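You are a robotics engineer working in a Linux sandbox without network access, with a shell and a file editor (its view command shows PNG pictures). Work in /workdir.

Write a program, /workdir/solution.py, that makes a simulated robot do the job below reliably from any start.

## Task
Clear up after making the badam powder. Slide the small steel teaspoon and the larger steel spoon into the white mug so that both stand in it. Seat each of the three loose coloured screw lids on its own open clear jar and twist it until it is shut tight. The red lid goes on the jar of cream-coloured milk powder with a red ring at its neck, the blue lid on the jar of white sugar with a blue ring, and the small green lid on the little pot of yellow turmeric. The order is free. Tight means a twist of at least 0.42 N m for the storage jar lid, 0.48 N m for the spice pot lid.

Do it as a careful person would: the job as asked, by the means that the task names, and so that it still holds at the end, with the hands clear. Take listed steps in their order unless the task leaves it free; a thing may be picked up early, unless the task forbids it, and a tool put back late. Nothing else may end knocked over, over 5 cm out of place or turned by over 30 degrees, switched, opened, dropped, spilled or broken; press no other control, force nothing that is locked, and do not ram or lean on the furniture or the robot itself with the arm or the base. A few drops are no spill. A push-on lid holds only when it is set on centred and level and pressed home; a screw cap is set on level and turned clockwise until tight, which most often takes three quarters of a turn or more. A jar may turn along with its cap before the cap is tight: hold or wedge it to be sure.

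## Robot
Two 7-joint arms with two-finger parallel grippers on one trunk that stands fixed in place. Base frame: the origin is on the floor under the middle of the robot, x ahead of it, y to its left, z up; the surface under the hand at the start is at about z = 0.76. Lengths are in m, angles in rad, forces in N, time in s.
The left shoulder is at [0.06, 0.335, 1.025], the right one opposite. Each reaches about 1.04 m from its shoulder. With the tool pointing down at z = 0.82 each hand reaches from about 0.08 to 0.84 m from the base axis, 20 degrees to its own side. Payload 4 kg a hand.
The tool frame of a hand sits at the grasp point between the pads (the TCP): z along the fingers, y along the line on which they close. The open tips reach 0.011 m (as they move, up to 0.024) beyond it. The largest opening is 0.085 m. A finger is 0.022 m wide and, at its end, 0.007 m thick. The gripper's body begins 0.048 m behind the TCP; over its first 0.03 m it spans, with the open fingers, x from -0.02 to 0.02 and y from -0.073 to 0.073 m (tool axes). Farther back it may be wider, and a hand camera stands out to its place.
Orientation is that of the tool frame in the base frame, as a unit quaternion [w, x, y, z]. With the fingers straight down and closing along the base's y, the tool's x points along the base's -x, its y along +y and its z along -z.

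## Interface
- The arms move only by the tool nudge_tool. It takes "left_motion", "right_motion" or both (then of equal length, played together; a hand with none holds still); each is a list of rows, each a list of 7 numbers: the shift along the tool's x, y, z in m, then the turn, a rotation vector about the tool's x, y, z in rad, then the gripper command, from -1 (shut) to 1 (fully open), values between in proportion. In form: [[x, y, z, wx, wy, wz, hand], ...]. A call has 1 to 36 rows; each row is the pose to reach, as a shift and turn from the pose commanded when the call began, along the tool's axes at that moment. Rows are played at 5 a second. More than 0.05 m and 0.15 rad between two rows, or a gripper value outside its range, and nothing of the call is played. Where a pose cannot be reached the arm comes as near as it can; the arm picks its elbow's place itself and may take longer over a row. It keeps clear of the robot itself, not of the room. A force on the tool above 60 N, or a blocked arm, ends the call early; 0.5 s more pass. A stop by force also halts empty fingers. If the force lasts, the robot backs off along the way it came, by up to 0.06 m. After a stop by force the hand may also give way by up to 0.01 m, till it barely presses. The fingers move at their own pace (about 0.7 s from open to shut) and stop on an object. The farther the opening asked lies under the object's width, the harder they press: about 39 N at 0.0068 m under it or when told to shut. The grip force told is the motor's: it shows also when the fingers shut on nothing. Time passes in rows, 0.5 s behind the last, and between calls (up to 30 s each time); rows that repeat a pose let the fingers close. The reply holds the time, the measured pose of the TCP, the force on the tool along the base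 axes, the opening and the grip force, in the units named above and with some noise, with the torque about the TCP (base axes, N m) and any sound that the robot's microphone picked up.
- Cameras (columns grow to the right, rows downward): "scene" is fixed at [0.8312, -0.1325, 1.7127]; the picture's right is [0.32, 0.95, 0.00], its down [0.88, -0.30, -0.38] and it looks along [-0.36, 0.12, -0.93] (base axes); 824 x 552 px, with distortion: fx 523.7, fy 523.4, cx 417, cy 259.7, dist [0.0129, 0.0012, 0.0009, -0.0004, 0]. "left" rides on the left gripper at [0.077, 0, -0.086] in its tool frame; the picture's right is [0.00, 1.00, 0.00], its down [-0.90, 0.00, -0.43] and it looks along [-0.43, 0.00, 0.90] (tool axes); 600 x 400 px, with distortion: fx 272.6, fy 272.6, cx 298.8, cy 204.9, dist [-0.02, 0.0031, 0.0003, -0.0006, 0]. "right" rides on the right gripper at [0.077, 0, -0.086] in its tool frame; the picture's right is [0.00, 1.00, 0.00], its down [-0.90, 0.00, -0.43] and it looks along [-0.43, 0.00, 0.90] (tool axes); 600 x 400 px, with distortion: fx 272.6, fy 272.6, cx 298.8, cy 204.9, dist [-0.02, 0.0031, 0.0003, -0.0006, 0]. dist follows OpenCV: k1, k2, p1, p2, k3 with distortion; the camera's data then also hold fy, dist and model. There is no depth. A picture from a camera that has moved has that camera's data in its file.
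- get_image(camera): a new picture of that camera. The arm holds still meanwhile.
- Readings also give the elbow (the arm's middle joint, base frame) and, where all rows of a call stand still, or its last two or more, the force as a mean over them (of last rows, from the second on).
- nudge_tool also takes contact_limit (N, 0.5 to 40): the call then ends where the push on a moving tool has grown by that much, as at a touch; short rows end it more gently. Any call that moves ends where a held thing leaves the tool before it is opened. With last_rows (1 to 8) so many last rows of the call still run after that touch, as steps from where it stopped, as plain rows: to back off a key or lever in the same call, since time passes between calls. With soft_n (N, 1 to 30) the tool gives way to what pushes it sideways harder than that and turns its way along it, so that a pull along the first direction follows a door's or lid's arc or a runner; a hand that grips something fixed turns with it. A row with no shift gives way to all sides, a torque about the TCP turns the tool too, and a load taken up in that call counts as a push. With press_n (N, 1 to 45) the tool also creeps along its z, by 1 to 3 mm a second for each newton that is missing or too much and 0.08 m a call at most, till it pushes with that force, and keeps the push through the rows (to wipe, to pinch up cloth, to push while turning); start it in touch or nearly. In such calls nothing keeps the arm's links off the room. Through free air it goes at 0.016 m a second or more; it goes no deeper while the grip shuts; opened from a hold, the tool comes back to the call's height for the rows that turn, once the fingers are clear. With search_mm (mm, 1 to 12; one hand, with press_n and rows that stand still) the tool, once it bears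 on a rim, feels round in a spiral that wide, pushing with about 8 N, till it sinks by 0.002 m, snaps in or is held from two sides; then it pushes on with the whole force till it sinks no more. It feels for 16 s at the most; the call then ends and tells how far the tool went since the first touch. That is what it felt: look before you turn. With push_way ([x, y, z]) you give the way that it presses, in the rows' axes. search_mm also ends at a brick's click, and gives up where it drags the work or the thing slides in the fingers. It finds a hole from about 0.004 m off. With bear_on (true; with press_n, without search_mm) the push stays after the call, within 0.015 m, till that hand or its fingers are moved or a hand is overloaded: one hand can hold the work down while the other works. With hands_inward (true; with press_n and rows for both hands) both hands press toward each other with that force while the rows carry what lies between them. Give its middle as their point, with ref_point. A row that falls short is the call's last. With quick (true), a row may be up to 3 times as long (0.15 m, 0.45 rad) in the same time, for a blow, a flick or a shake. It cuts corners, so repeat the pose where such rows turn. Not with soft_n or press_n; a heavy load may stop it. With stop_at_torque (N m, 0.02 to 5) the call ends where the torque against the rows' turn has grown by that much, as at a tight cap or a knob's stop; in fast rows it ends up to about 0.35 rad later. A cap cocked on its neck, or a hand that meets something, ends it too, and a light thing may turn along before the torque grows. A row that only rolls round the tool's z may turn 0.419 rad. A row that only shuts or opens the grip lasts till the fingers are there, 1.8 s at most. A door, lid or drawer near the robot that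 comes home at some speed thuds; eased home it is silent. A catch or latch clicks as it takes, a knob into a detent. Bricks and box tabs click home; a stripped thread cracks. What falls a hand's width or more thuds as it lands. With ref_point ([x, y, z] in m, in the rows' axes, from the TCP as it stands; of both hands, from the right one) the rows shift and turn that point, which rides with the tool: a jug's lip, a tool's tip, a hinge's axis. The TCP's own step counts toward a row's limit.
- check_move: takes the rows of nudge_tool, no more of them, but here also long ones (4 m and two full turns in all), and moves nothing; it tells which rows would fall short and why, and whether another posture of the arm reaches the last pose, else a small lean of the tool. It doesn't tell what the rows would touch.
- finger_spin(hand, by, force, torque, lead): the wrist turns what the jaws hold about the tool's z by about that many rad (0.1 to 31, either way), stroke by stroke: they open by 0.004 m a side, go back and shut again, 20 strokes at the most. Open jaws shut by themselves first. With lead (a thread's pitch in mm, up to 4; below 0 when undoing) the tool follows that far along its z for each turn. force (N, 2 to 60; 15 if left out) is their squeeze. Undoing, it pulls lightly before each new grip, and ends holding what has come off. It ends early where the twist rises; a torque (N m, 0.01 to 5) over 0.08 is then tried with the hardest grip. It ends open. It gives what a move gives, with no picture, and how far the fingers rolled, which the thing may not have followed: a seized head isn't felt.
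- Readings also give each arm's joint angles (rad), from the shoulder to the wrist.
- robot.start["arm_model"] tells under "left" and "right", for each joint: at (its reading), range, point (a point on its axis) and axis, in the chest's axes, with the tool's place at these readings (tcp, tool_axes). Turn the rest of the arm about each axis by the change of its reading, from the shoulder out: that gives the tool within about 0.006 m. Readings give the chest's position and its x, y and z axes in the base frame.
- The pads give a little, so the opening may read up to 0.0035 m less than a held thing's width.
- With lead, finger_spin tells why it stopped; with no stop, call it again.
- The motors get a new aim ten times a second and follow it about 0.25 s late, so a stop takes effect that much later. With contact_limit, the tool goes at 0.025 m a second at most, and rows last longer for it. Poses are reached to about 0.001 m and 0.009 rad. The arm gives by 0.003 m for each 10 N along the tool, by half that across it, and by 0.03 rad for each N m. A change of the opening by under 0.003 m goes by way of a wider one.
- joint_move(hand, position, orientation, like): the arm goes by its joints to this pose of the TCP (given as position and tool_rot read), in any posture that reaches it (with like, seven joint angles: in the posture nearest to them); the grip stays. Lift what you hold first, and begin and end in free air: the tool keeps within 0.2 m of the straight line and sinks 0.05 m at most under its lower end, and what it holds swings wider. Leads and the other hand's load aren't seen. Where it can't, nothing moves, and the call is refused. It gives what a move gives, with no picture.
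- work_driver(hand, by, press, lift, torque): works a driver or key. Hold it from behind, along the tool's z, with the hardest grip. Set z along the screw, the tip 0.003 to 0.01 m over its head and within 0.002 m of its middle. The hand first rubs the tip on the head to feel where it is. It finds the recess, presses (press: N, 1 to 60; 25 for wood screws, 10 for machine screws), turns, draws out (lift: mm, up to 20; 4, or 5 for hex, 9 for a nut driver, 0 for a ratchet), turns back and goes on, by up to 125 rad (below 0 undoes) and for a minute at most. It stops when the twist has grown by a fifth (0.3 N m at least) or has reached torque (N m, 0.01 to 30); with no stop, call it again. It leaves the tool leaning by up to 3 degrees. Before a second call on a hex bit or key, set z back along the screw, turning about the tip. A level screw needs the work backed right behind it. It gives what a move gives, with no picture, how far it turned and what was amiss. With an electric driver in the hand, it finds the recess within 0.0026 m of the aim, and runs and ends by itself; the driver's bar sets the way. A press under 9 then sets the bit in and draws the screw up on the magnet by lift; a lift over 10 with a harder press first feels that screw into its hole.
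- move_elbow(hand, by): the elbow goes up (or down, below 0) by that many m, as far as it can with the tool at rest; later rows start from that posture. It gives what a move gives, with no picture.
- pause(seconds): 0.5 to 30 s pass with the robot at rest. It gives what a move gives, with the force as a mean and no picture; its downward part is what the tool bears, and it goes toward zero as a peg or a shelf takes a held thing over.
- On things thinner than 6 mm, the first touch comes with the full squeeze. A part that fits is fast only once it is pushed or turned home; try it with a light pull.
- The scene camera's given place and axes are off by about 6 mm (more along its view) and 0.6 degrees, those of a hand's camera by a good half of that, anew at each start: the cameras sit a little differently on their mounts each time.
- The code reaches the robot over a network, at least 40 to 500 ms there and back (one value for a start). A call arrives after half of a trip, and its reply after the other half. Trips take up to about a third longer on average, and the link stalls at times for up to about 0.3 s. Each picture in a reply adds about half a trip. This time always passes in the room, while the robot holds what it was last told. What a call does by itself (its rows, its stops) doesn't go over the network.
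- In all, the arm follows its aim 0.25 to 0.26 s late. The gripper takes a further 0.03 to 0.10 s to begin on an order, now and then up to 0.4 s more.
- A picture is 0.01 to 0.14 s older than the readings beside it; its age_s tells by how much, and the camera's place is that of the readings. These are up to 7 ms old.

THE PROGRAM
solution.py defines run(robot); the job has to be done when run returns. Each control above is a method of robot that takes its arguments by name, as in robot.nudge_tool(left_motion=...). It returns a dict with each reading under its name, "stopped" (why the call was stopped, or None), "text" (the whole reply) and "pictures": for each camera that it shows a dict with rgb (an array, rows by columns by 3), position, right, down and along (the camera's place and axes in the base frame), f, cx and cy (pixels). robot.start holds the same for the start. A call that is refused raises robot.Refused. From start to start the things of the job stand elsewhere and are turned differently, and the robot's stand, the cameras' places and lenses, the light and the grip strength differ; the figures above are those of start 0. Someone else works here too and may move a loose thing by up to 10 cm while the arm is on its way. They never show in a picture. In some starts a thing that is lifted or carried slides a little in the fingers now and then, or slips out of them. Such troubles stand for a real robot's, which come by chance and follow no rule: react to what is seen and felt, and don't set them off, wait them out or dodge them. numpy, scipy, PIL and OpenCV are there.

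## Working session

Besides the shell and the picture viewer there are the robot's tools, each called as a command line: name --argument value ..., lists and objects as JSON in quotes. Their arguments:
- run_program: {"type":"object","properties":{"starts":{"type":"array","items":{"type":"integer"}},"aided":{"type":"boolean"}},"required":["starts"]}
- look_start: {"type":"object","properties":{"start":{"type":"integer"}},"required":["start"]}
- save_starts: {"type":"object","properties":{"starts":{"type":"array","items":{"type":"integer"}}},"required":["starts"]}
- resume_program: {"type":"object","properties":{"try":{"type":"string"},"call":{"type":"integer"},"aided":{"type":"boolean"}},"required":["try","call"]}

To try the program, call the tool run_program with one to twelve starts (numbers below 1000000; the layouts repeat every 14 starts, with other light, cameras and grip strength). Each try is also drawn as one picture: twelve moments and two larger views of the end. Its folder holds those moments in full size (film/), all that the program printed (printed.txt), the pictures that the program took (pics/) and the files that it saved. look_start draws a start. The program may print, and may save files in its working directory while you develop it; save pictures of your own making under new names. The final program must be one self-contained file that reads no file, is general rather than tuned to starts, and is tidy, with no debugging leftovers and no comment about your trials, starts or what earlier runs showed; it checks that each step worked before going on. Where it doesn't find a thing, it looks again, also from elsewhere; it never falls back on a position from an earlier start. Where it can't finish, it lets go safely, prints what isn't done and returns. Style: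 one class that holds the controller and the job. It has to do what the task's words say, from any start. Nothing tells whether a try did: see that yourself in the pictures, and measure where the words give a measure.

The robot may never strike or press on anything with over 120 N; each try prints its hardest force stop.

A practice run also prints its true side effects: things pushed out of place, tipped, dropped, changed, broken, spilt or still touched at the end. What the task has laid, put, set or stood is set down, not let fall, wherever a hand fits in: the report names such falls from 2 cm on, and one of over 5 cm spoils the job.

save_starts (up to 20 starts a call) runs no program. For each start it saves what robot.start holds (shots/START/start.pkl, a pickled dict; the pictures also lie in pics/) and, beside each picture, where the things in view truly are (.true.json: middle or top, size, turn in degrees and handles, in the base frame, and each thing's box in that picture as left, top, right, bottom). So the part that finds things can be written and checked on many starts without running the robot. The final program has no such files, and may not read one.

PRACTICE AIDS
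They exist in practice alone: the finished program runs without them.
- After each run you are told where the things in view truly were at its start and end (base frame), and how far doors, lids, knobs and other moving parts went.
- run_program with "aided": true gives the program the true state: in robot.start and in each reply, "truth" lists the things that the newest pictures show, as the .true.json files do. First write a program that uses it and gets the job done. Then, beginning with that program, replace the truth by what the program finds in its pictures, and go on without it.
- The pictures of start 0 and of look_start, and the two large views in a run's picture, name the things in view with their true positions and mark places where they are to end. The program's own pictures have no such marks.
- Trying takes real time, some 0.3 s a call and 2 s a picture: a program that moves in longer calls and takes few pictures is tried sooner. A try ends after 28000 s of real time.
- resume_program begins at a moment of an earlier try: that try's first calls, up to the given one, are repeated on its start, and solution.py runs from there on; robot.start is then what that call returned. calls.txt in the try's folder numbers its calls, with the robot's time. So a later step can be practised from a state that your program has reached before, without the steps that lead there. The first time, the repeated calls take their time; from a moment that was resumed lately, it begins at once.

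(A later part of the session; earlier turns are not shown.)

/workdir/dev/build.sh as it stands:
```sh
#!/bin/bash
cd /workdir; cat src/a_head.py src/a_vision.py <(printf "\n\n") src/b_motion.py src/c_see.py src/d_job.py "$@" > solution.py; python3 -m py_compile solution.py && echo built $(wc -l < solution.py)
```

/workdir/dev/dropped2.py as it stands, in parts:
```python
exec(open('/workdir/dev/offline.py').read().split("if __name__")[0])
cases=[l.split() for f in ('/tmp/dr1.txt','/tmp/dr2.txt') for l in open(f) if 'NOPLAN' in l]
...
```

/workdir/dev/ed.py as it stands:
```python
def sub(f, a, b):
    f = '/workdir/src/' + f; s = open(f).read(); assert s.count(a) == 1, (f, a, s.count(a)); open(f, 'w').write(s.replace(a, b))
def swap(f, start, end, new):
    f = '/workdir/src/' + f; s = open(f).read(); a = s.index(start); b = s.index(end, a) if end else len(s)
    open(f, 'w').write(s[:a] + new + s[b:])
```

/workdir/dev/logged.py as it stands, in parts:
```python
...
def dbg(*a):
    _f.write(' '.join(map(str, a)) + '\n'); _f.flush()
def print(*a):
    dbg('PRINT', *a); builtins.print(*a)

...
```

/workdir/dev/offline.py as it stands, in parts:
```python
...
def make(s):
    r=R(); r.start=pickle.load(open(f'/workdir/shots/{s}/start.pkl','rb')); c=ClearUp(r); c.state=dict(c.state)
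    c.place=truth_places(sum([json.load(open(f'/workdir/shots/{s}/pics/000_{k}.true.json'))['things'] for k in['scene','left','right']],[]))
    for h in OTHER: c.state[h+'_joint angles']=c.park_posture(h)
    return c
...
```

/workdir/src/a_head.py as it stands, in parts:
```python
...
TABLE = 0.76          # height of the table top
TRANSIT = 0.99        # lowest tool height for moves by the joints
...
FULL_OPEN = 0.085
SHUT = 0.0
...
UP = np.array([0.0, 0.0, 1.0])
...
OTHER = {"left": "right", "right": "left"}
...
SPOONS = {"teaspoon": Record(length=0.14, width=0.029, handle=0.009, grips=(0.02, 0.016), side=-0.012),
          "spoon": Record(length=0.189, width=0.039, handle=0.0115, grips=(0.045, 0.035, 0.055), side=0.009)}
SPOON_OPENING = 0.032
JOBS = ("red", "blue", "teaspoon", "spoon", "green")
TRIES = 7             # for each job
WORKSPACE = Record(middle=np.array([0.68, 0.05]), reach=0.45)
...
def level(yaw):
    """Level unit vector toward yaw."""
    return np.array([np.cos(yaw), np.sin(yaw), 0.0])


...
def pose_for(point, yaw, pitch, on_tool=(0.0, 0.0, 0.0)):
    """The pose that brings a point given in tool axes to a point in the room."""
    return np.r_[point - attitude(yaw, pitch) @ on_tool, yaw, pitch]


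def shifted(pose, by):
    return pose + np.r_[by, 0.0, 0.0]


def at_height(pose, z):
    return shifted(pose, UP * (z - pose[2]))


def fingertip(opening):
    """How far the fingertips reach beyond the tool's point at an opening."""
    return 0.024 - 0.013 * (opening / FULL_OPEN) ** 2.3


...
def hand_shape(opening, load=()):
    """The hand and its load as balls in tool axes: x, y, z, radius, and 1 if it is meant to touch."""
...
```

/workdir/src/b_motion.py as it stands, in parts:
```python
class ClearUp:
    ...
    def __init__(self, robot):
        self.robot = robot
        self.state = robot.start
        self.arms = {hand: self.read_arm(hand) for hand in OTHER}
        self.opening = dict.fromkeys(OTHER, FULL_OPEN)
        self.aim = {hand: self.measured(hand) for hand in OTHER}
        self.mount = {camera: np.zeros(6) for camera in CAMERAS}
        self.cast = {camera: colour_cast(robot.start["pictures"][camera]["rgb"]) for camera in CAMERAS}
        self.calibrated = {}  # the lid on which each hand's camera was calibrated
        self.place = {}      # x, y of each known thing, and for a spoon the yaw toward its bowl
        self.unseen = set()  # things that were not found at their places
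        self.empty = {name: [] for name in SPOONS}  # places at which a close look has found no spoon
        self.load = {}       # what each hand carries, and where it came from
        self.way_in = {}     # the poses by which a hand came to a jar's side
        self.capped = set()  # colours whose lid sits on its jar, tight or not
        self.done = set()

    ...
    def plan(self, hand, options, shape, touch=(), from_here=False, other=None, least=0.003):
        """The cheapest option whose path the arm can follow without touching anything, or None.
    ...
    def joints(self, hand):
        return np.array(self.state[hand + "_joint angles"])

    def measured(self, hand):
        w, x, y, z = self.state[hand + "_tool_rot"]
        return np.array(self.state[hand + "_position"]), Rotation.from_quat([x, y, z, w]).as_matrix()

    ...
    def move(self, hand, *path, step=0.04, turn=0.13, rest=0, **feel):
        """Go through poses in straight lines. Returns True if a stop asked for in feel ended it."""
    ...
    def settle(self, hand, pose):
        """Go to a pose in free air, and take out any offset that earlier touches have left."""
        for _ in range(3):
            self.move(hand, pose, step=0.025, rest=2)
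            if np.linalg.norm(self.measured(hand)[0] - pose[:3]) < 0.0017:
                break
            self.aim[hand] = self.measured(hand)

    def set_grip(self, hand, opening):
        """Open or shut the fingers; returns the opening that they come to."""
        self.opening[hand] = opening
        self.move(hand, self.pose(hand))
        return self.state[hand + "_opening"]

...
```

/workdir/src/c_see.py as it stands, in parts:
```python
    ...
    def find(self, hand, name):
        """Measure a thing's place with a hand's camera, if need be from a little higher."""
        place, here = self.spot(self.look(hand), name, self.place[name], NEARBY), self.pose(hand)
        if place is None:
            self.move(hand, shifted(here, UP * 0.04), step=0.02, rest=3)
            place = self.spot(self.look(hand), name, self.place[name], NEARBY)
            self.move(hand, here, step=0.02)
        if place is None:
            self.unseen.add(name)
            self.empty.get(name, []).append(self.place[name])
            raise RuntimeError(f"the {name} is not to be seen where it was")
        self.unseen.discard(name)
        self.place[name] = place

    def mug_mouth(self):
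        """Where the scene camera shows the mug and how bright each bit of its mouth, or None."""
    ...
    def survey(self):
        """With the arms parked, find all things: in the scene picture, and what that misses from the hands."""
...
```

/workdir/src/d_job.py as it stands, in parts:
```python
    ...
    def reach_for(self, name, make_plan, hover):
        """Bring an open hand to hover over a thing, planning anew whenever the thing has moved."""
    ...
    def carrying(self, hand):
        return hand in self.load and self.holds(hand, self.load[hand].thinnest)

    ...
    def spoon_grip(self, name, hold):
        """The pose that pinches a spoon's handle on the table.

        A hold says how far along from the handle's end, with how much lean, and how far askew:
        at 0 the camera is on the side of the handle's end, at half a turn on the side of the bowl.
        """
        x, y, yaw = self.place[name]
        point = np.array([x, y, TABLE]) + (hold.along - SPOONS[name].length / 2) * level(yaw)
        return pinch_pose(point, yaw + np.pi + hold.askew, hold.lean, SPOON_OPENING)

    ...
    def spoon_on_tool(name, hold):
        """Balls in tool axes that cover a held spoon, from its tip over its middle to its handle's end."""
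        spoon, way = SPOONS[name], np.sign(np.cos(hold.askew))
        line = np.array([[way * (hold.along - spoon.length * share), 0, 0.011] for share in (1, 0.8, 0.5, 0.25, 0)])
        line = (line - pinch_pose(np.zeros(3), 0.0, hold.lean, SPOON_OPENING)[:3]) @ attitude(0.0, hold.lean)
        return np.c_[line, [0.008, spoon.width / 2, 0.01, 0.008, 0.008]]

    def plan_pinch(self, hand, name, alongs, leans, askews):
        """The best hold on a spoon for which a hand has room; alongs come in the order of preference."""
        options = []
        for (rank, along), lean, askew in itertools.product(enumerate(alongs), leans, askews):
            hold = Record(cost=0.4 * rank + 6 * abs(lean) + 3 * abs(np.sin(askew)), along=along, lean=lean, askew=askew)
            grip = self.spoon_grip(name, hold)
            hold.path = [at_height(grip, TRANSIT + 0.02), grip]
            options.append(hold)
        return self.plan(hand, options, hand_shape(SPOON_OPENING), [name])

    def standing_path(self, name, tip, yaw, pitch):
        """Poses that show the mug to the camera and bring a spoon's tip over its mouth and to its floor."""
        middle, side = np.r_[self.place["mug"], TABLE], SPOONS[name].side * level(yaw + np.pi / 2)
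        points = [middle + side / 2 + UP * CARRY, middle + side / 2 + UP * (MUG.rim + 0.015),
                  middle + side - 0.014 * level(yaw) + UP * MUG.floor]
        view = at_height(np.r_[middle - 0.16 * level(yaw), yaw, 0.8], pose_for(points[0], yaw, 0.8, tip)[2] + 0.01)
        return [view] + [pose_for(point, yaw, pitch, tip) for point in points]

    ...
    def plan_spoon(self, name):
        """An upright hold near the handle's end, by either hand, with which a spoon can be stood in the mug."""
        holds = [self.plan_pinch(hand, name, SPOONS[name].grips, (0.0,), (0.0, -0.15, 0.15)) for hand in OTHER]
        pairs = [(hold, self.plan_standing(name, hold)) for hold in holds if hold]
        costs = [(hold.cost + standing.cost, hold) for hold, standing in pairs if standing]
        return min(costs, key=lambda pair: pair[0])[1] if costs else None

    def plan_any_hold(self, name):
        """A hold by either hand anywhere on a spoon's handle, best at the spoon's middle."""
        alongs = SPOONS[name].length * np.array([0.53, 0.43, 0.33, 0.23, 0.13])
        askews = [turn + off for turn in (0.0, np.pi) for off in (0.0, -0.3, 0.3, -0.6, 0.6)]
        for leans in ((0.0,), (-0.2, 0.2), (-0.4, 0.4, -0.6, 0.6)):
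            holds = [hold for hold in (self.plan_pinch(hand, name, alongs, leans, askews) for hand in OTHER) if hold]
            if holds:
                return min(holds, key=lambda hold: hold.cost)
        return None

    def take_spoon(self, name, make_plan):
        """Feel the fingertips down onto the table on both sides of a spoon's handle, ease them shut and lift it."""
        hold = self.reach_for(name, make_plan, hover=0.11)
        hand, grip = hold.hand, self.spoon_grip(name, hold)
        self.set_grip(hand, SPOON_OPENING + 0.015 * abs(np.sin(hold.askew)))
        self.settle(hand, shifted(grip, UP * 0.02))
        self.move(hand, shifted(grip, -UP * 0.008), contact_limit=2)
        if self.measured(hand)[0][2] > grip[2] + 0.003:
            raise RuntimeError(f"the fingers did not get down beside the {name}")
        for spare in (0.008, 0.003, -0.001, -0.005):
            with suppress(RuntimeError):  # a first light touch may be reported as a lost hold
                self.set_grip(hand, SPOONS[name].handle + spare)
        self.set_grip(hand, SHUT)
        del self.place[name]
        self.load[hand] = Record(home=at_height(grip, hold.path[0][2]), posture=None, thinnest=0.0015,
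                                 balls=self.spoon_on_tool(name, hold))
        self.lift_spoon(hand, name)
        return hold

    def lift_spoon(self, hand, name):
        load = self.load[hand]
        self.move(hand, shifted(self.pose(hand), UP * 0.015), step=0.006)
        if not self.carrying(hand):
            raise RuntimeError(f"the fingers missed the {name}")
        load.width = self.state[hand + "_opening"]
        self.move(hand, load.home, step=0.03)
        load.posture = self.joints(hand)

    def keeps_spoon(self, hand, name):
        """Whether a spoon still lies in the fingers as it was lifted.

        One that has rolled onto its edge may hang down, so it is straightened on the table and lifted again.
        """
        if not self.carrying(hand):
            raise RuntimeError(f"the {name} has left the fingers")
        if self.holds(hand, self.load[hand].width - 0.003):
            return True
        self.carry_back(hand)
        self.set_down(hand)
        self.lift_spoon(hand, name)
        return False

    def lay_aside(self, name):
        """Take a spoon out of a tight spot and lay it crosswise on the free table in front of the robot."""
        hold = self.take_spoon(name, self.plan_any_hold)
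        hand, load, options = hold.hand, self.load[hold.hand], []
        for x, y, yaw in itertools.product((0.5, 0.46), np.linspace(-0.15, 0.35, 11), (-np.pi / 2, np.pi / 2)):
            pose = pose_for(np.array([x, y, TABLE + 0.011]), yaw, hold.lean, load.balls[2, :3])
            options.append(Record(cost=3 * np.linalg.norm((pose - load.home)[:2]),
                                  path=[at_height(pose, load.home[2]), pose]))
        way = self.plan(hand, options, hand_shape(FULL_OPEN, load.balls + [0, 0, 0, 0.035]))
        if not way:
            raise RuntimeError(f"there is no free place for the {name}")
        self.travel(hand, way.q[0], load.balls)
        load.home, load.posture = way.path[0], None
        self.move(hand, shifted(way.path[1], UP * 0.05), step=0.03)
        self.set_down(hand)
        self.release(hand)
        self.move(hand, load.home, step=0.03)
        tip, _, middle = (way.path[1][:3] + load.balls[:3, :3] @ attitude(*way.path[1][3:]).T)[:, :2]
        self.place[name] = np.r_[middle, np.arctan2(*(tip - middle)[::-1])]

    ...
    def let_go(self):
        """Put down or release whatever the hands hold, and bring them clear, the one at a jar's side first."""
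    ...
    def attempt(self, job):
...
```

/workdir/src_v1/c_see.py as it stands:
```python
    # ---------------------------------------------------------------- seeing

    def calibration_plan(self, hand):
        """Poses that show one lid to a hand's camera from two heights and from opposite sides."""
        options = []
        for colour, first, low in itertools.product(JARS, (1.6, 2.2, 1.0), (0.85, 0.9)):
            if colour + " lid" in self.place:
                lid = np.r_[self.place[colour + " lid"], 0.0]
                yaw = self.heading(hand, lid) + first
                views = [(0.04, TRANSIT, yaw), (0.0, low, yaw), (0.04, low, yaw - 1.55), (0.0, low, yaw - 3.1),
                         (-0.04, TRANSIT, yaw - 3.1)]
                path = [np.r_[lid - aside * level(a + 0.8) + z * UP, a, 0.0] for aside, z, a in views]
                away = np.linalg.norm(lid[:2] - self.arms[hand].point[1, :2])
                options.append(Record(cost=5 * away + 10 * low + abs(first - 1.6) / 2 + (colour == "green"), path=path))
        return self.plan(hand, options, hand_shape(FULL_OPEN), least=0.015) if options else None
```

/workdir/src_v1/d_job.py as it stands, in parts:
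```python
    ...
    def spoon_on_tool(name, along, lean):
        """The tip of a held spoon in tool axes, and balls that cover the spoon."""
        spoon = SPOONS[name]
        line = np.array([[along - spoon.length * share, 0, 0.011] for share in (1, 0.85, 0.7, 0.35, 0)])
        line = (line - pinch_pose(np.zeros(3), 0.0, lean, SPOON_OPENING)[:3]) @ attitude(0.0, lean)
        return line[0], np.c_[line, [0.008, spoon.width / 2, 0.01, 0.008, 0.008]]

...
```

```bash
cd /workdir/dev; cat ed.py; cat > /tmp/e.py <<'E'
import sys; sys.path.insert(0,'/workdir/dev')
from ed import *
H,B,C,D=['/workdir/src/'+f for f in ('a_head.py','b_motion.py','c_see.py','d_job.py')]
sub(H,'TRIES = 7             # for each job','TRIES = 10            # for each job')
sub(B,'''        self.unseen = set()  #''','''        self.bare = {}       # where each lid was first seen: table that is known to be there
        self.unseen = set()  #''')
sub(C,'''                self.unseen.discard(name)
                if name not in self.place or''','''                self.unseen.discard(name)
                if name.endswith("lid"):
                    self.bare.setdefault(name, place)
                if name not in self.place or''')
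sub(D,'''hold.askew, hold.lean, SPOON_OPENING)''','''hold.askew, hold.lean, hold.opening)''')
swap(D,'    def plan_pinch(','    def standing_path(','''    def plan_pinch(self, hand, name, alongs, width, leans, askews):
        """The best hold on a part of a spoon for which a hand has room; alongs come in the order of preference."""
        options = []
        for (rank, along), lean, askew in itertools.product(enumerate(alongs), leans, askews):
            hold = Record(cost=0.4 * rank + 3 * abs(np.sin(askew)), along=along, lean=lean, askew=askew,
                          width=width, opening=width + 0.023 + 0.019 * abs(np.tan(askew)))
            grip = self.spoon_grip(name, hold)
            hold.path = [at_height(grip, TRANSIT + 0.02), grip]
            options.append(hold)
        return self.plan(hand, options, hand_shape(max(hold.opening for hold in options)), [name])

''')
sub(D,'''        holds = [self.plan_pinch(hand, name, SPOONS[name].grips, (0.0,), (0.0, -0.15, 0.15)) for hand in OTHER]
''','''        spoon = SPOONS[name]
        holds = [self.plan_pinch(hand, name, spoon.grips, spoon.handle, [0.0], (0.0, -0.15, 0.15)) for hand in OTHER]
''')
swap(D,'    def plan_any_hold(','    def keeps_spoon(','''    def plan_any_hold(self, name):
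        """The most upright hold by either hand anywhere on a spoon, best square on and near its middle."""
        spoon = SPOONS[name]
        handle = spoon.length * np.array([0.53, 0.43, 0.63, 0.33, 0.23, 0.13, 0.07]), spoon.handle
        bowl = [0.84 * spoon.length], spoon.width
        kinds = (handle, (0.0, 0.3)), (bowl, (0.0, 0.3)), (handle, (0.6,)), (handle, (0.9,))
        for lean, (part, offs) in itertools.product(np.linspace(0, 1, 6), kinds):
            askews = {turn + side * off for turn in (0.0, np.pi) for side in (-1, 1) for off in offs}
            holds = [self.plan_pinch(hand, name, *part, {-lean, lean}, askews) for hand in OTHER]
            if any(holds):
                return min(filter(None, holds), key=lambda hold: hold.cost)
        return None

    def take_spoon(self, name, make_plan):
        """Feel the fingertips down onto the table on both sides of a spoon, ease them shut and lift it."""
        hold = self.reach_for(name, make_plan, hover=0.11)
        hand, grip = hold.hand, self.spoon_grip(name, hold)
        self.set_grip(hand, hold.opening)
        self.settle(hand, shifted(grip, UP * 0.02))
        self.move(hand, shifted(grip, -UP * 0.008), contact_limit=2)
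        if self.measured(hand)[0][2] > grip[2] + 0.003:
            raise RuntimeError(f"the fingers did not get down beside the {name}")
        growth = (fingertip(hold.width) - fingertip(hold.opening)) * np.cos(hold.lean)
        if growth > 0.002:
            self.move(hand, shifted(self.pose(hand), UP * (growth - 0.001)))
        for spare in (0.008, 0.003, -0.001, -0.005):
            with suppress(RuntimeError):  # a first light touch may be reported as a lost hold
                self.set_grip(hand, hold.width + spare)
        self.set_grip(hand, SHUT)
        self.load[hand] = Record(home=at_height(grip, hold.path[0][2]), posture=None, thinnest=0.0015,
                                 balls=self.spoon_on_tool(name, hold), origin=self.place.pop(name))
        self.lift_spoon(hand, name)
        return hold

    def lift_spoon(self, hand, name):
        """Raise a pinched spoon, and where there is room take it in from the table's near edge on the way."""
        load = self.load[hand]
        self.move(hand, shifted(self.pose(hand), UP * 0.015), step=0.006)
        if not self.carrying(hand):
            raise RuntimeError(f"the fingers missed the {name}")
        load.width = self.state[hand + "_opening"]
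        inward = level(0.0) * max(0.0, min(place[0] for place in self.bare.values()) - load.origin[0])
        options = [Record(cost=-share, path=[shifted(load.home, share * inward)]) for share in (1.0, 0.5)]
        way = self.plan(hand, options, hand_shape(load.width, load.balls), from_here=True, least=0.008)
        self.move(hand, way.path[0] if way else load.home, step=0.03)
        load.posture = self.joints(hand)

''')
swap(D,'    def lay_aside(','        way = self.plan(hand, options, hand_shape(FULL_OPEN, load.balls','''    def lay_aside(self, name):
        """Take a spoon out of a tight spot and lay it crosswise on the free table between the lids' places."""
        hold = self.take_spoon(name, self.plan_any_hold)
        hand, load, options = hold.hand, self.load[hold.hand], []
        spots = [spot for ends in itertools.combinations(self.bare.values(), 2) for spot in np.linspace(*ends, 9)]
        for spot, yaw in itertools.product(spots, (-np.pi / 2, np.pi / 2)):
            pose = pose_for(np.r_[spot, TABLE + 0.011], yaw, hold.lean, load.balls[2, :3])
            options.append(Record(cost=3 * np.linalg.norm((pose - load.home)[:2]) + 20 * spot[0],
                                  path=[at_height(pose, load.home[2]), pose]))
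''')
E
python3 /tmp/e.py; cd ..; dev/build.sh dev/logged.py; grep -n "def lay_aside" -A24 src/d_job.py
```

```text
def sub(f, a, b):
    f = '/workdir/src/' + f; s = open(f).read(); assert s.count(a) == 1, (f, a, s.count(a)); open(f, 'w').write(s.replace(a, b))
def swap(f, start, end, new):
    f = '/workdir/src/' + f; s = open(f).read(); a = s.index(start); b = s.index(end, a) if end else len(s)
    open(f, 'w').write(s[:a] + new + s[b:])
built 1544
480:    def lay_aside(self, name):
481-        """Take a spoon out of a tight spot and lay it crosswise on the free table in front of the robot."""
482-        hold = self.take_spoon(name, self.plan_any_hold)
483-        hand, load, options = hold.hand, self.load[hold.hand], []
484-        for x, y, yaw in itertools.product((0.5, 0.46), np.linspace(-0.15, 0.35, 11), (-np.pi / 2, np.pi / 2)):
485-            pose = pose_for(np.array([x, y, TABLE + 0.011]), yaw, hold.lean, load.balls[2, :3])
486-            options.append(Record(cost=3 * np.linalg.norm((pose - load.home)[:2]),
487-                                  path=[at_height(pose, load.home[2]), pose]))
488-        way = self.plan(hand, options, hand_shape(FULL_OPEN, load.balls + [0, 0, 0, 0.035]))
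489-        if not way:
490-            raise RuntimeError(f"there is no free place for the {name}")
491-        self.travel(hand, way.q[0], load.balls)
492-        load.home, load.posture = way.path[0], None
493-        self.move(hand, shifted(way.path[1], UP * 0.05), step=0.03)
494-        self.set_down(hand)
495-        self.release(hand)
496-        self.move(hand, load.home, step=0.03)
497-        tip, _, middle = (way.path[1][:3] + load.balls[:3, :3] @ attitude(*way.path[1][3:]).T)[:, :2]
498-        self.place[name] = np.r_[middle, np.arctan2(*(tip - middle)[::-1])]
499-
500-    def slide_in(self, name, hold):
501-        """Carry the held spoon to the mug, lower it until its tip is felt to stand on the floor, and let go."""
502-        hand = hold.hand
503-        for _ in range(5):
504-            standing = self.plan_standing(name, hold)Traceback (most recent call last):
  File "/tmp/e.py", line 4, in <module>
    sub(H,'TRIES = 7             # for each job','TRIES = 10            # for each job')
    ~~~^^^^^^^^^^^^^^^^^^^^^^^^^^^^^^^^^^^^^^^^^^^^^^^^^^^^^^^^^^^^^^^^^^^^^^^^^^^^^^^^^
  File "/workdir/dev/ed.py", line 2, in sub
    f = '/workdir/src/' + f; s = open(f).read(); assert s.count(a) == 1, (f, a, s.count(a)); open(f, 'w').write(s.replace(a, b))
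                                 ~~~~^^^
FileNotFoundError: [Errno 2] No such file or directory: '/workdir/src//workdir/src/a_head.py'
```

```bash
cd /workdir/dev; sed -i "s#H,B,C,D=.*#H,B,C,D='a_head.py','b_motion.py','c_see.py','d_job.py'#; s# + 20 \* spot\[0\],#,#" /tmp/e.py; python3 - <<'E'
s=open('/tmp/e.py').read()
s=s.replace('''        spots = [spot for ends in itertools.combinations(self.bare.values(), 2) for spot in np.linspace(*ends, 9)]
        for spot, yaw in itertools.product(spots, (-np.pi / 2, np.pi / 2)):
''','''        spots = {tuple(spot) for a in self.bare.values() for b in self.bare.values() for spot in np.linspace(a, b, 7)}
        for spot, yaw in itertools.product(spots, (-np.pi / 2, np.pi / 2)):
''')
open('/tmp/e.py','w').write(s)
E
python3 /tmp/e.py; cd ..; dev/build.sh dev/logged.py; grep -n "def lay_aside" -A12 src/d_job.py; sed -i "s#    for h in OTHER: c.state\[h+'_joint angles'\]=c.park_posture(h)#    c.bare={n:p for n,p in c.place.items() if n.endswith('lid')}\n&#" dev/offline.py; cd dev; python3 offline.py 0 1 2 3 4 5 6 7 8 9 10 11 12 13 | grep -i -E "spoon|NO PLAN" | cut -c1-150
```

```text
built 1559
491:    def lay_aside(self, name):
492-        """Take a spoon out of a tight spot and lay it crosswise on the free table between the lids' places."""
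493-        hold = self.take_spoon(name, self.plan_any_hold)
494-        hand, load, options = hold.hand, self.load[hold.hand], []
495-        spots = {tuple(spot) for a in self.bare.values() for b in self.bare.values() for spot in np.linspace(a, b, 7)}
496-        for spot, yaw in itertools.product(spots, (-np.pi / 2, np.pi / 2)):
497-            pose = pose_for(np.r_[spot, TABLE + 0.011], yaw, hold.lean, load.balls[2, :3])
498-            options.append(Record(cost=3 * np.linalg.norm((pose - load.home)[:2]),
499-                                  path=[at_height(pose, load.home[2]), pose]))
500-        way = self.plan(hand, options, hand_shape(FULL_OPEN, load.balls + [0, 0, 0, 0.035]))
501-        if not way:
502-            raise RuntimeError(f"there is no free place for the {name}")
503-        self.travel(hand, way.q[0], load.balls)
  teaspoon left  ASIDE cost 4.44 gap 0.008 along 0.010 lean -0.0 askew 0.30 t 0.3
  spoon    left  cost 0.00 gap 0.020 along 0.045 lean 0.0 askew 0.0 j7 -0.61 | stand cost 0.00 gap 0.036 swing 0.00 pitch 0.80 t 0.2
  teaspoon left  cost 0.00 gap 0.041 along 0.02 lean 0.0 askew 0.0 j7 0.82 | stand cost 0.61 gap 0.020 swing 0.25 pitch 0.80 t 0.4
  spoon    left  cost 0.00 gap 0.042 along 0.045 lean 0.0 askew 0.0 j7 1.52 | stand cost 0.25 gap 0.022 swing 0.25 pitch 0.80 t 0.3
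  teaspoon right cost 0.00 gap 0.041 along 0.02 lean 0.0 askew 0.0 j7 1.96 | stand cost 0.09 gap 0.017 swing 0.00 pitch 0.80 t 0.3
  spoon    left  cost 0.00 gap 0.033 along 0.045 lean 0.0 askew 0.0 j7 0.05 | stand cost 0.00 gap 0.037 swing 0.00 pitch 0.80 t 0.3
  teaspoon left  cost 0.00 gap 0.036 along 0.02 lean 0.0 askew 0.0 j7 -1.11 | stand cost 0.09 gap 0.017 swing 0.00 pitch 0.80 t 0.3
  spoon    left  cost 0.38 gap 0.042 along 0.045 lean 0.0 askew 0.0 j7 -1.34 | stand cost 0.00 gap 0.037 swing 0.00 pitch 0.80 t 0.2
  teaspoon left  cost 0.00 gap 0.041 along 0.02 lean 0.0 askew 0.0 j7 0.21 | stand cost 0.09 gap 0.017 swing 0.00 pitch 0.80 t 0.3
  spoon    left  cost 0.02 gap 0.042 along 0.045 lean 0.0 askew 0.0 j7 2.71 | stand cost 0.00 gap 0.035 swing 0.00 pitch 0.80 t 0.3
  teaspoon left  cost 0.00 gap 0.030 along 0.02 lean 0.0 askew 0.0 j7 -0.61 | stand cost 0.09 gap 0.017 swing 0.00 pitch 0.80 t 0.2
  spoon    left  ASIDE cost 0.00 gap 0.025 along 0.100 lean -0.0 askew 0.00 t 0.1
  teaspoon left  cost 0.00 gap 0.041 along 0.02 lean 0.0 askew 0.0 j7 0.35 | stand cost 0.09 gap 0.017 swing 0.00 pitch 0.80 t 0.2
  spoon    left  cost 0.14 gap 0.042 along 0.045 lean 0.0 askew 0.0 j7 1.41 | stand cost 0.00 gap 0.037 swing 0.00 pitch 0.80 t 0.2
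  teaspoon left  cost 0.00 gap 0.041 along 0.02 lean 0.0 askew 0.0 j7 0.69 | stand cost 0.09 gap 0.017 swing 0.00 pitch 0.80 t 0.3
  spoon    left  cost 0.24 gap 0.042 along 0.045 lean 0.0 askew 0.0 j7 2.65 | stand cost 0.00 gap 0.032 swing 0.00 pitch 0.80 t 0.3
  teaspoon left  cost 0.00 gap 0.022 along 0.02 lean 0.0 askew 0.0 j7 -0.35 | stand cost 0.36 gap 0.020 swing 0.00 pitch 0.80 t 0.2
  spoon    right cost 0.00 gap 0.042 along 0.045 lean 0.0 askew 0.0 j7 1.33 | stand cost 0.00 gap 0.035 swing 0.00 pitch 0.80 t 0.3
  teaspoon left  cost 0.00 gap 0.041 along 0.02 lean 0.0 askew 0.0 j7 -2.39 | stand cost 0.36 gap 0.020 swing 0.00 pitch 0.80 t 0.2
  spoon    right cost 0.00 gap 0.042 along 0.045 lean 0.0 askew 0.0 j7 1.92 | stand cost 0.36 gap 0.020 swing 0.00 pitch 0.80 t 0.3
  teaspoon left  cost 0.24 gap 0.041 along 0.02 lean 0.0 askew 0.0 j7 2.69 | stand cost 0.09 gap 0.017 swing 0.00 pitch 0.80 t 0.2
  spoon    left  cost 0.00 gap 0.042 along 0.045 lean 0.0 askew 0.0 j7 2.55 | stand cost 0.00 gap 0.032 swing 0.00 pitch 0.80 t 0.2
  teaspoon right cost 0.10 gap 0.041 along 0.02 lean 0.0 askew 0.0 j7 2.58 | stand cost 0.89 gap 0.017 swing 0.80 pitch 0.80 t 0.3
  spoon    right cost 0.00 gap 0.042 along 0.045 lean 0.0 askew 0.0 j7 -0.88 | stand cost 0.64 gap 0.015 swing 0.25 pitch 0.80 t 0.3
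  teaspoon right cost 0.00 gap 0.041 along 0.02 lean 0.0 askew 0.0 j7 -2.18 | stand cost 0.09 gap 0.017 swing 0.00 pitch 0.80 t 0.3
  spoon    left  cost 0.10 gap 0.042 along 0.045 lean 0.0 askew 0.0 j7 2.59 | stand cost 0.13 gap 0.017 swing 0.00 pitch 0.80 t 0.3
  teaspoon left  cost 0.26 gap 0.041 along 0.02 lean 0.0 askew 0.0 j7 -2.68 | stand cost 0.09 gap 0.017 swing 0.00 pitch 0.80 t 0.2
  spoon    left  cost 0.00 gap 0.032 along 0.045 lean 0.0 askew 0.0 j7 -0.59 | stand cost 0.00 gap 0.037 swing 0.00 pitch 0.80 t 0.2
```

```bash
cd /workdir; cat > dev/w2.py <<'E'


class Holds(Logged):
    forced = None
    def plan_any_hold(self, name):
        if not self.forced: return super().plan_any_hold(name)
        share, lean, off = self.forced; spoon = SPOONS[name]
        holds = [self.plan_pinch(h, name, [share * spoon.length], spoon.width if share > 0.7 else spoon.handle, [lean],
                                 [t + s * off for t in (0, np.pi) for s in (1, -1)]) for h in OTHER]
        return min(filter(None, holds), key=lambda h: h.cost) if any(holds) else None
    def work(self):
        self.let_go(); self.survey()
        for job in ('red', 'blue', 'spoon'):
            self.attempt(job); self.let_go(); self.survey()
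        for name in ('teaspoon',):
            for f in [(0.84, 0, 0), (0.07, 0, 0.3), (0.53, 0, 0.9), (0.23, 0, 0.9), (0.84, 0.6, 0.3), (0.53, 0.8, 0), (0.13, 0.6, 0.3), (0.43, 1.0, 0.6), (0.63, -0.6, 0.6), (0.07, 1.0, 0), (0.84, 1.0, 0), (0.23, 0.8, 0.9)]:
                self.forced = f; self.focus = [name]; dbg('=== HOLD', name, f)
                try: self.lay_aside(name); res = 'ok'
                except RuntimeError as e: res = str(e)
                self.let_go(); self.survey(); t = self.true[name]
                print('HOLD', name, f, res[:60], t['centre'], t['yaw'], t['tilt'])
        pickle.dump(self.log, open('log.pkl', 'wb'))

def run(robot):
    Holds(robot).work()
E
dev/build.sh dev/logged.py dev/w2.py
```

```text
built 1584
```

run_program --starts '[130,132]' --aided true

```text
start 130: the program crashed; ended at 350 s after 171 calls; force stops 0; side effects: none; picture: runs/035_start130/film.png
truly, at the start (base frame, m): teaspoon middle [0.467, 0.057, 0.767], turned 133.0 degrees; mug top [0.94, 0.107, 0.767], turned 147.0 degrees; spoon middle [0.5, 0.15, 0.769], turned 0.0 degrees; storage jar middle [0.67, 0.0, 0.821], turned -90.0 degrees; storage jar middle [0.68, 0.2, 0.821], turned -90.0 degrees; spice pot middle [0.604, -0.156, 0.804], turned -129.0 degrees; storage jar lid middle [0.53, 0.3, 0.767], turned -90.0 degrees; spice pot lid middle [0.55, -0.27, 0.767], turned -90.0 degrees; storage jar lid middle [0.5, -0.12, 0.767], turned -90.0 degrees; big grinder jar lid middle [0.721, -0.346, 0.78], turned -70.0 degrees; dial middle [0.72, -0.525, 0.808], turned to 0.0 degrees (shut 0.0, open 355.0)
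truly, at the end (base frame, m): teaspoon middle [0.467, 0.057, 0.767], turned 133.0 degrees; mug top [0.94, 0.107, 0.767], turned 147.0 degrees; spoon middle [0.491, 0.229, 0.769], turned -13.0 degrees; storage jar middle [0.665, 0.007, 0.821], turned -89.0 degrees; storage jar middle [0.677, 0.202, 0.821], turned -86.0 degrees; spice pot middle [0.604, -0.156, 0.804], turned -129.0 degrees; storage jar lid middle [0.677, 0.202, 0.879], turned 15.0 degrees; storage jar lid middle [0.665, 0.007, 0.879], turned 12.0 degrees; spice pot lid middle [0.55, -0.27, 0.767], turned -90.0 degrees
truly, parts that move: dial turns from 0 (shut) to 355 (open) degrees: 0 at the start, 0 to 0 on the way, 0 at the end; kitchen scale tare button slides from 0 (shut) to 2 (open) mm: -0 at the start, -0 to -0 on the way, -0 at the end
Traceback (most recent call last):
  File "solution.py", line 1584, in run
    Holds(robot).work()
    ~~~~~~~~~~~~~~~~~^^
  File "solution.py", line 1573, in work
    self.attempt(job); self.let_go(); self.survey()
    ~~~~~~~~~~~~^^^^^
  File "solution.py", line 1434, in attempt
    (self.close_jar if job in JARS else self.stand_spoon)(job)
    ~~~~~~~~~~~~~~~~~~~~~~~~~~~~~~~~~~~~~~~~~~~~~~~~~~~~~^^^^^
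  File "solution.py", line 1537, in stand_spoon
    self.focus = [n, 'mug']; dbg('=== spoon', n); super().stand_spoon(n); dbg('=== DONE', n)
                                                  ~~~~~~~~~~~~~~~~~~~^^^
  File "solution.py", line 1406, in stand_spoon
    hold = self.take_spoon(name, self.plan_spoon)
  File "solution.py", line 1325, in take_spoon
    self.lift_spoon(hand, name)
    ~~~~~~~~~~~~~~~^^^^^^^^^^^^
  File "solution.py", line 1333, in lift_spoon
    raise RuntimeError(f"the fingers missed the {name}")
RuntimeError: the fingers missed the spoon

start 132: the program ran to its end; ended at 903 s after 433 calls; force stops 0; side effects: none; picture: runs/035_start132/film.png
truly, at the start (base frame, m): teaspoon middle [0.414, 0.022, 0.767], turned 117.0 degrees; mug top [0.927, 0.244, 0.767], turned -78.0 degrees; spoon middle [0.383, 0.276, 0.769], turned 81.0 degrees; storage jar middle [0.62, 0.0, 0.821], turned -90.0 degrees; storage jar middle [0.63, 0.2, 0.821], turned -90.0 degrees; spice pot middle [0.558, -0.171, 0.804], turned 162.0 degrees; storage jar lid middle [0.45, -0.12, 0.767], turned -90.0 degrees; storage jar lid middle [0.48, 0.3, 0.767], turned -90.0 degrees; spice pot lid middle [0.5, -0.27, 0.767], turned -90.0 degrees
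truly, at the end (base frame, m): teaspoon middle [0.462, 0.013, 0.767], turned -77.0 degrees; mug top [0.927, 0.244, 0.767], turned -78.0 degrees; spoon middle [0.955, 0.245, 0.843], turned 168.0 degrees; storage jar middle [0.617, 0.008, 0.821], turned -86.0 degrees; storage jar middle [0.63, 0.201, 0.821], turned -87.0 degrees; spice pot middle [0.558, -0.171, 0.804], turned 162.0 degrees; spice pot lid middle [0.5, -0.27, 0.767], turned -90.0 degrees; storage jar lid middle [0.63, 0.201, 0.879], turned 12.0 degrees; dial middle [0.67, -0.525, 0.808], turned to 0.0 degrees (shut 0.0, open 355.0)
truly, parts that move: dial turns from 0 (shut) to 355 (open) degrees: 0 at the start, 0 to 0 on the way, 0 at the end; kitchen scale tare button slides from 0 (shut) to 2 (open) mm: -0 at the start, -0 to -0 on the way, -0 at the end; mixer speed dial turns from 0 (shut) to 120 (open) degrees: 0 at the start, 0 to 0 on the way, 0 at the end
HOLD teaspoon (0.84, 0, 0) ok [0.453, 0.014, 0.767] 90.0 0
HOLD teaspoon (0.07, 0, 0.3) ok [0.462, 0.017, 0.767] 88.0 13
HOLD teaspoon (0.53, 0, 0.9) the fingers did not get down beside the teaspoon [0.454, 0.017, 0.767] 84.0 13
HOLD teaspoon (0.23, 0, 0.9) ok [0.465, 0.014, 0.767] 71.0 13
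HOLD teaspoon (0.84, 0.6, 0.3) the fingers missed the teaspoon [0.519, 0.023, 0.767] 71.0 5
HOLD teaspoon (0.53, 0.8, 0) ok [0.485, 0.009, 0.767] 92.0 18
HOLD teaspoon (0.13, 0.6, 0.3) ok [0.455, 0.017, 0.767] 90.0 18
HOLD teaspoon (0.43, 1.0, 0.6) ok [0.46, -0.056, 0.767] -70.0 13
HOLD teaspoon (0.63, -0.6, 0.6) ok [0.447, -0.057, 0.767] -91.0 0
HOLD teaspoon (0.07, 1.0, 0) the left hand stopped short: stopped in row 3 (left hand): t [0.448, -0.062, 0.767] -92.0 13
HOLD teaspoon (0.84, 1.0, 0) ok [0.448, 0.015, 0.767] -97.0 18
HOLD teaspoon (0.23, 0.8, 0.9) the right hand stopped short: stopped in row 3 (right hand): [0.462, 0.013, 0.767] -77.0 5
```

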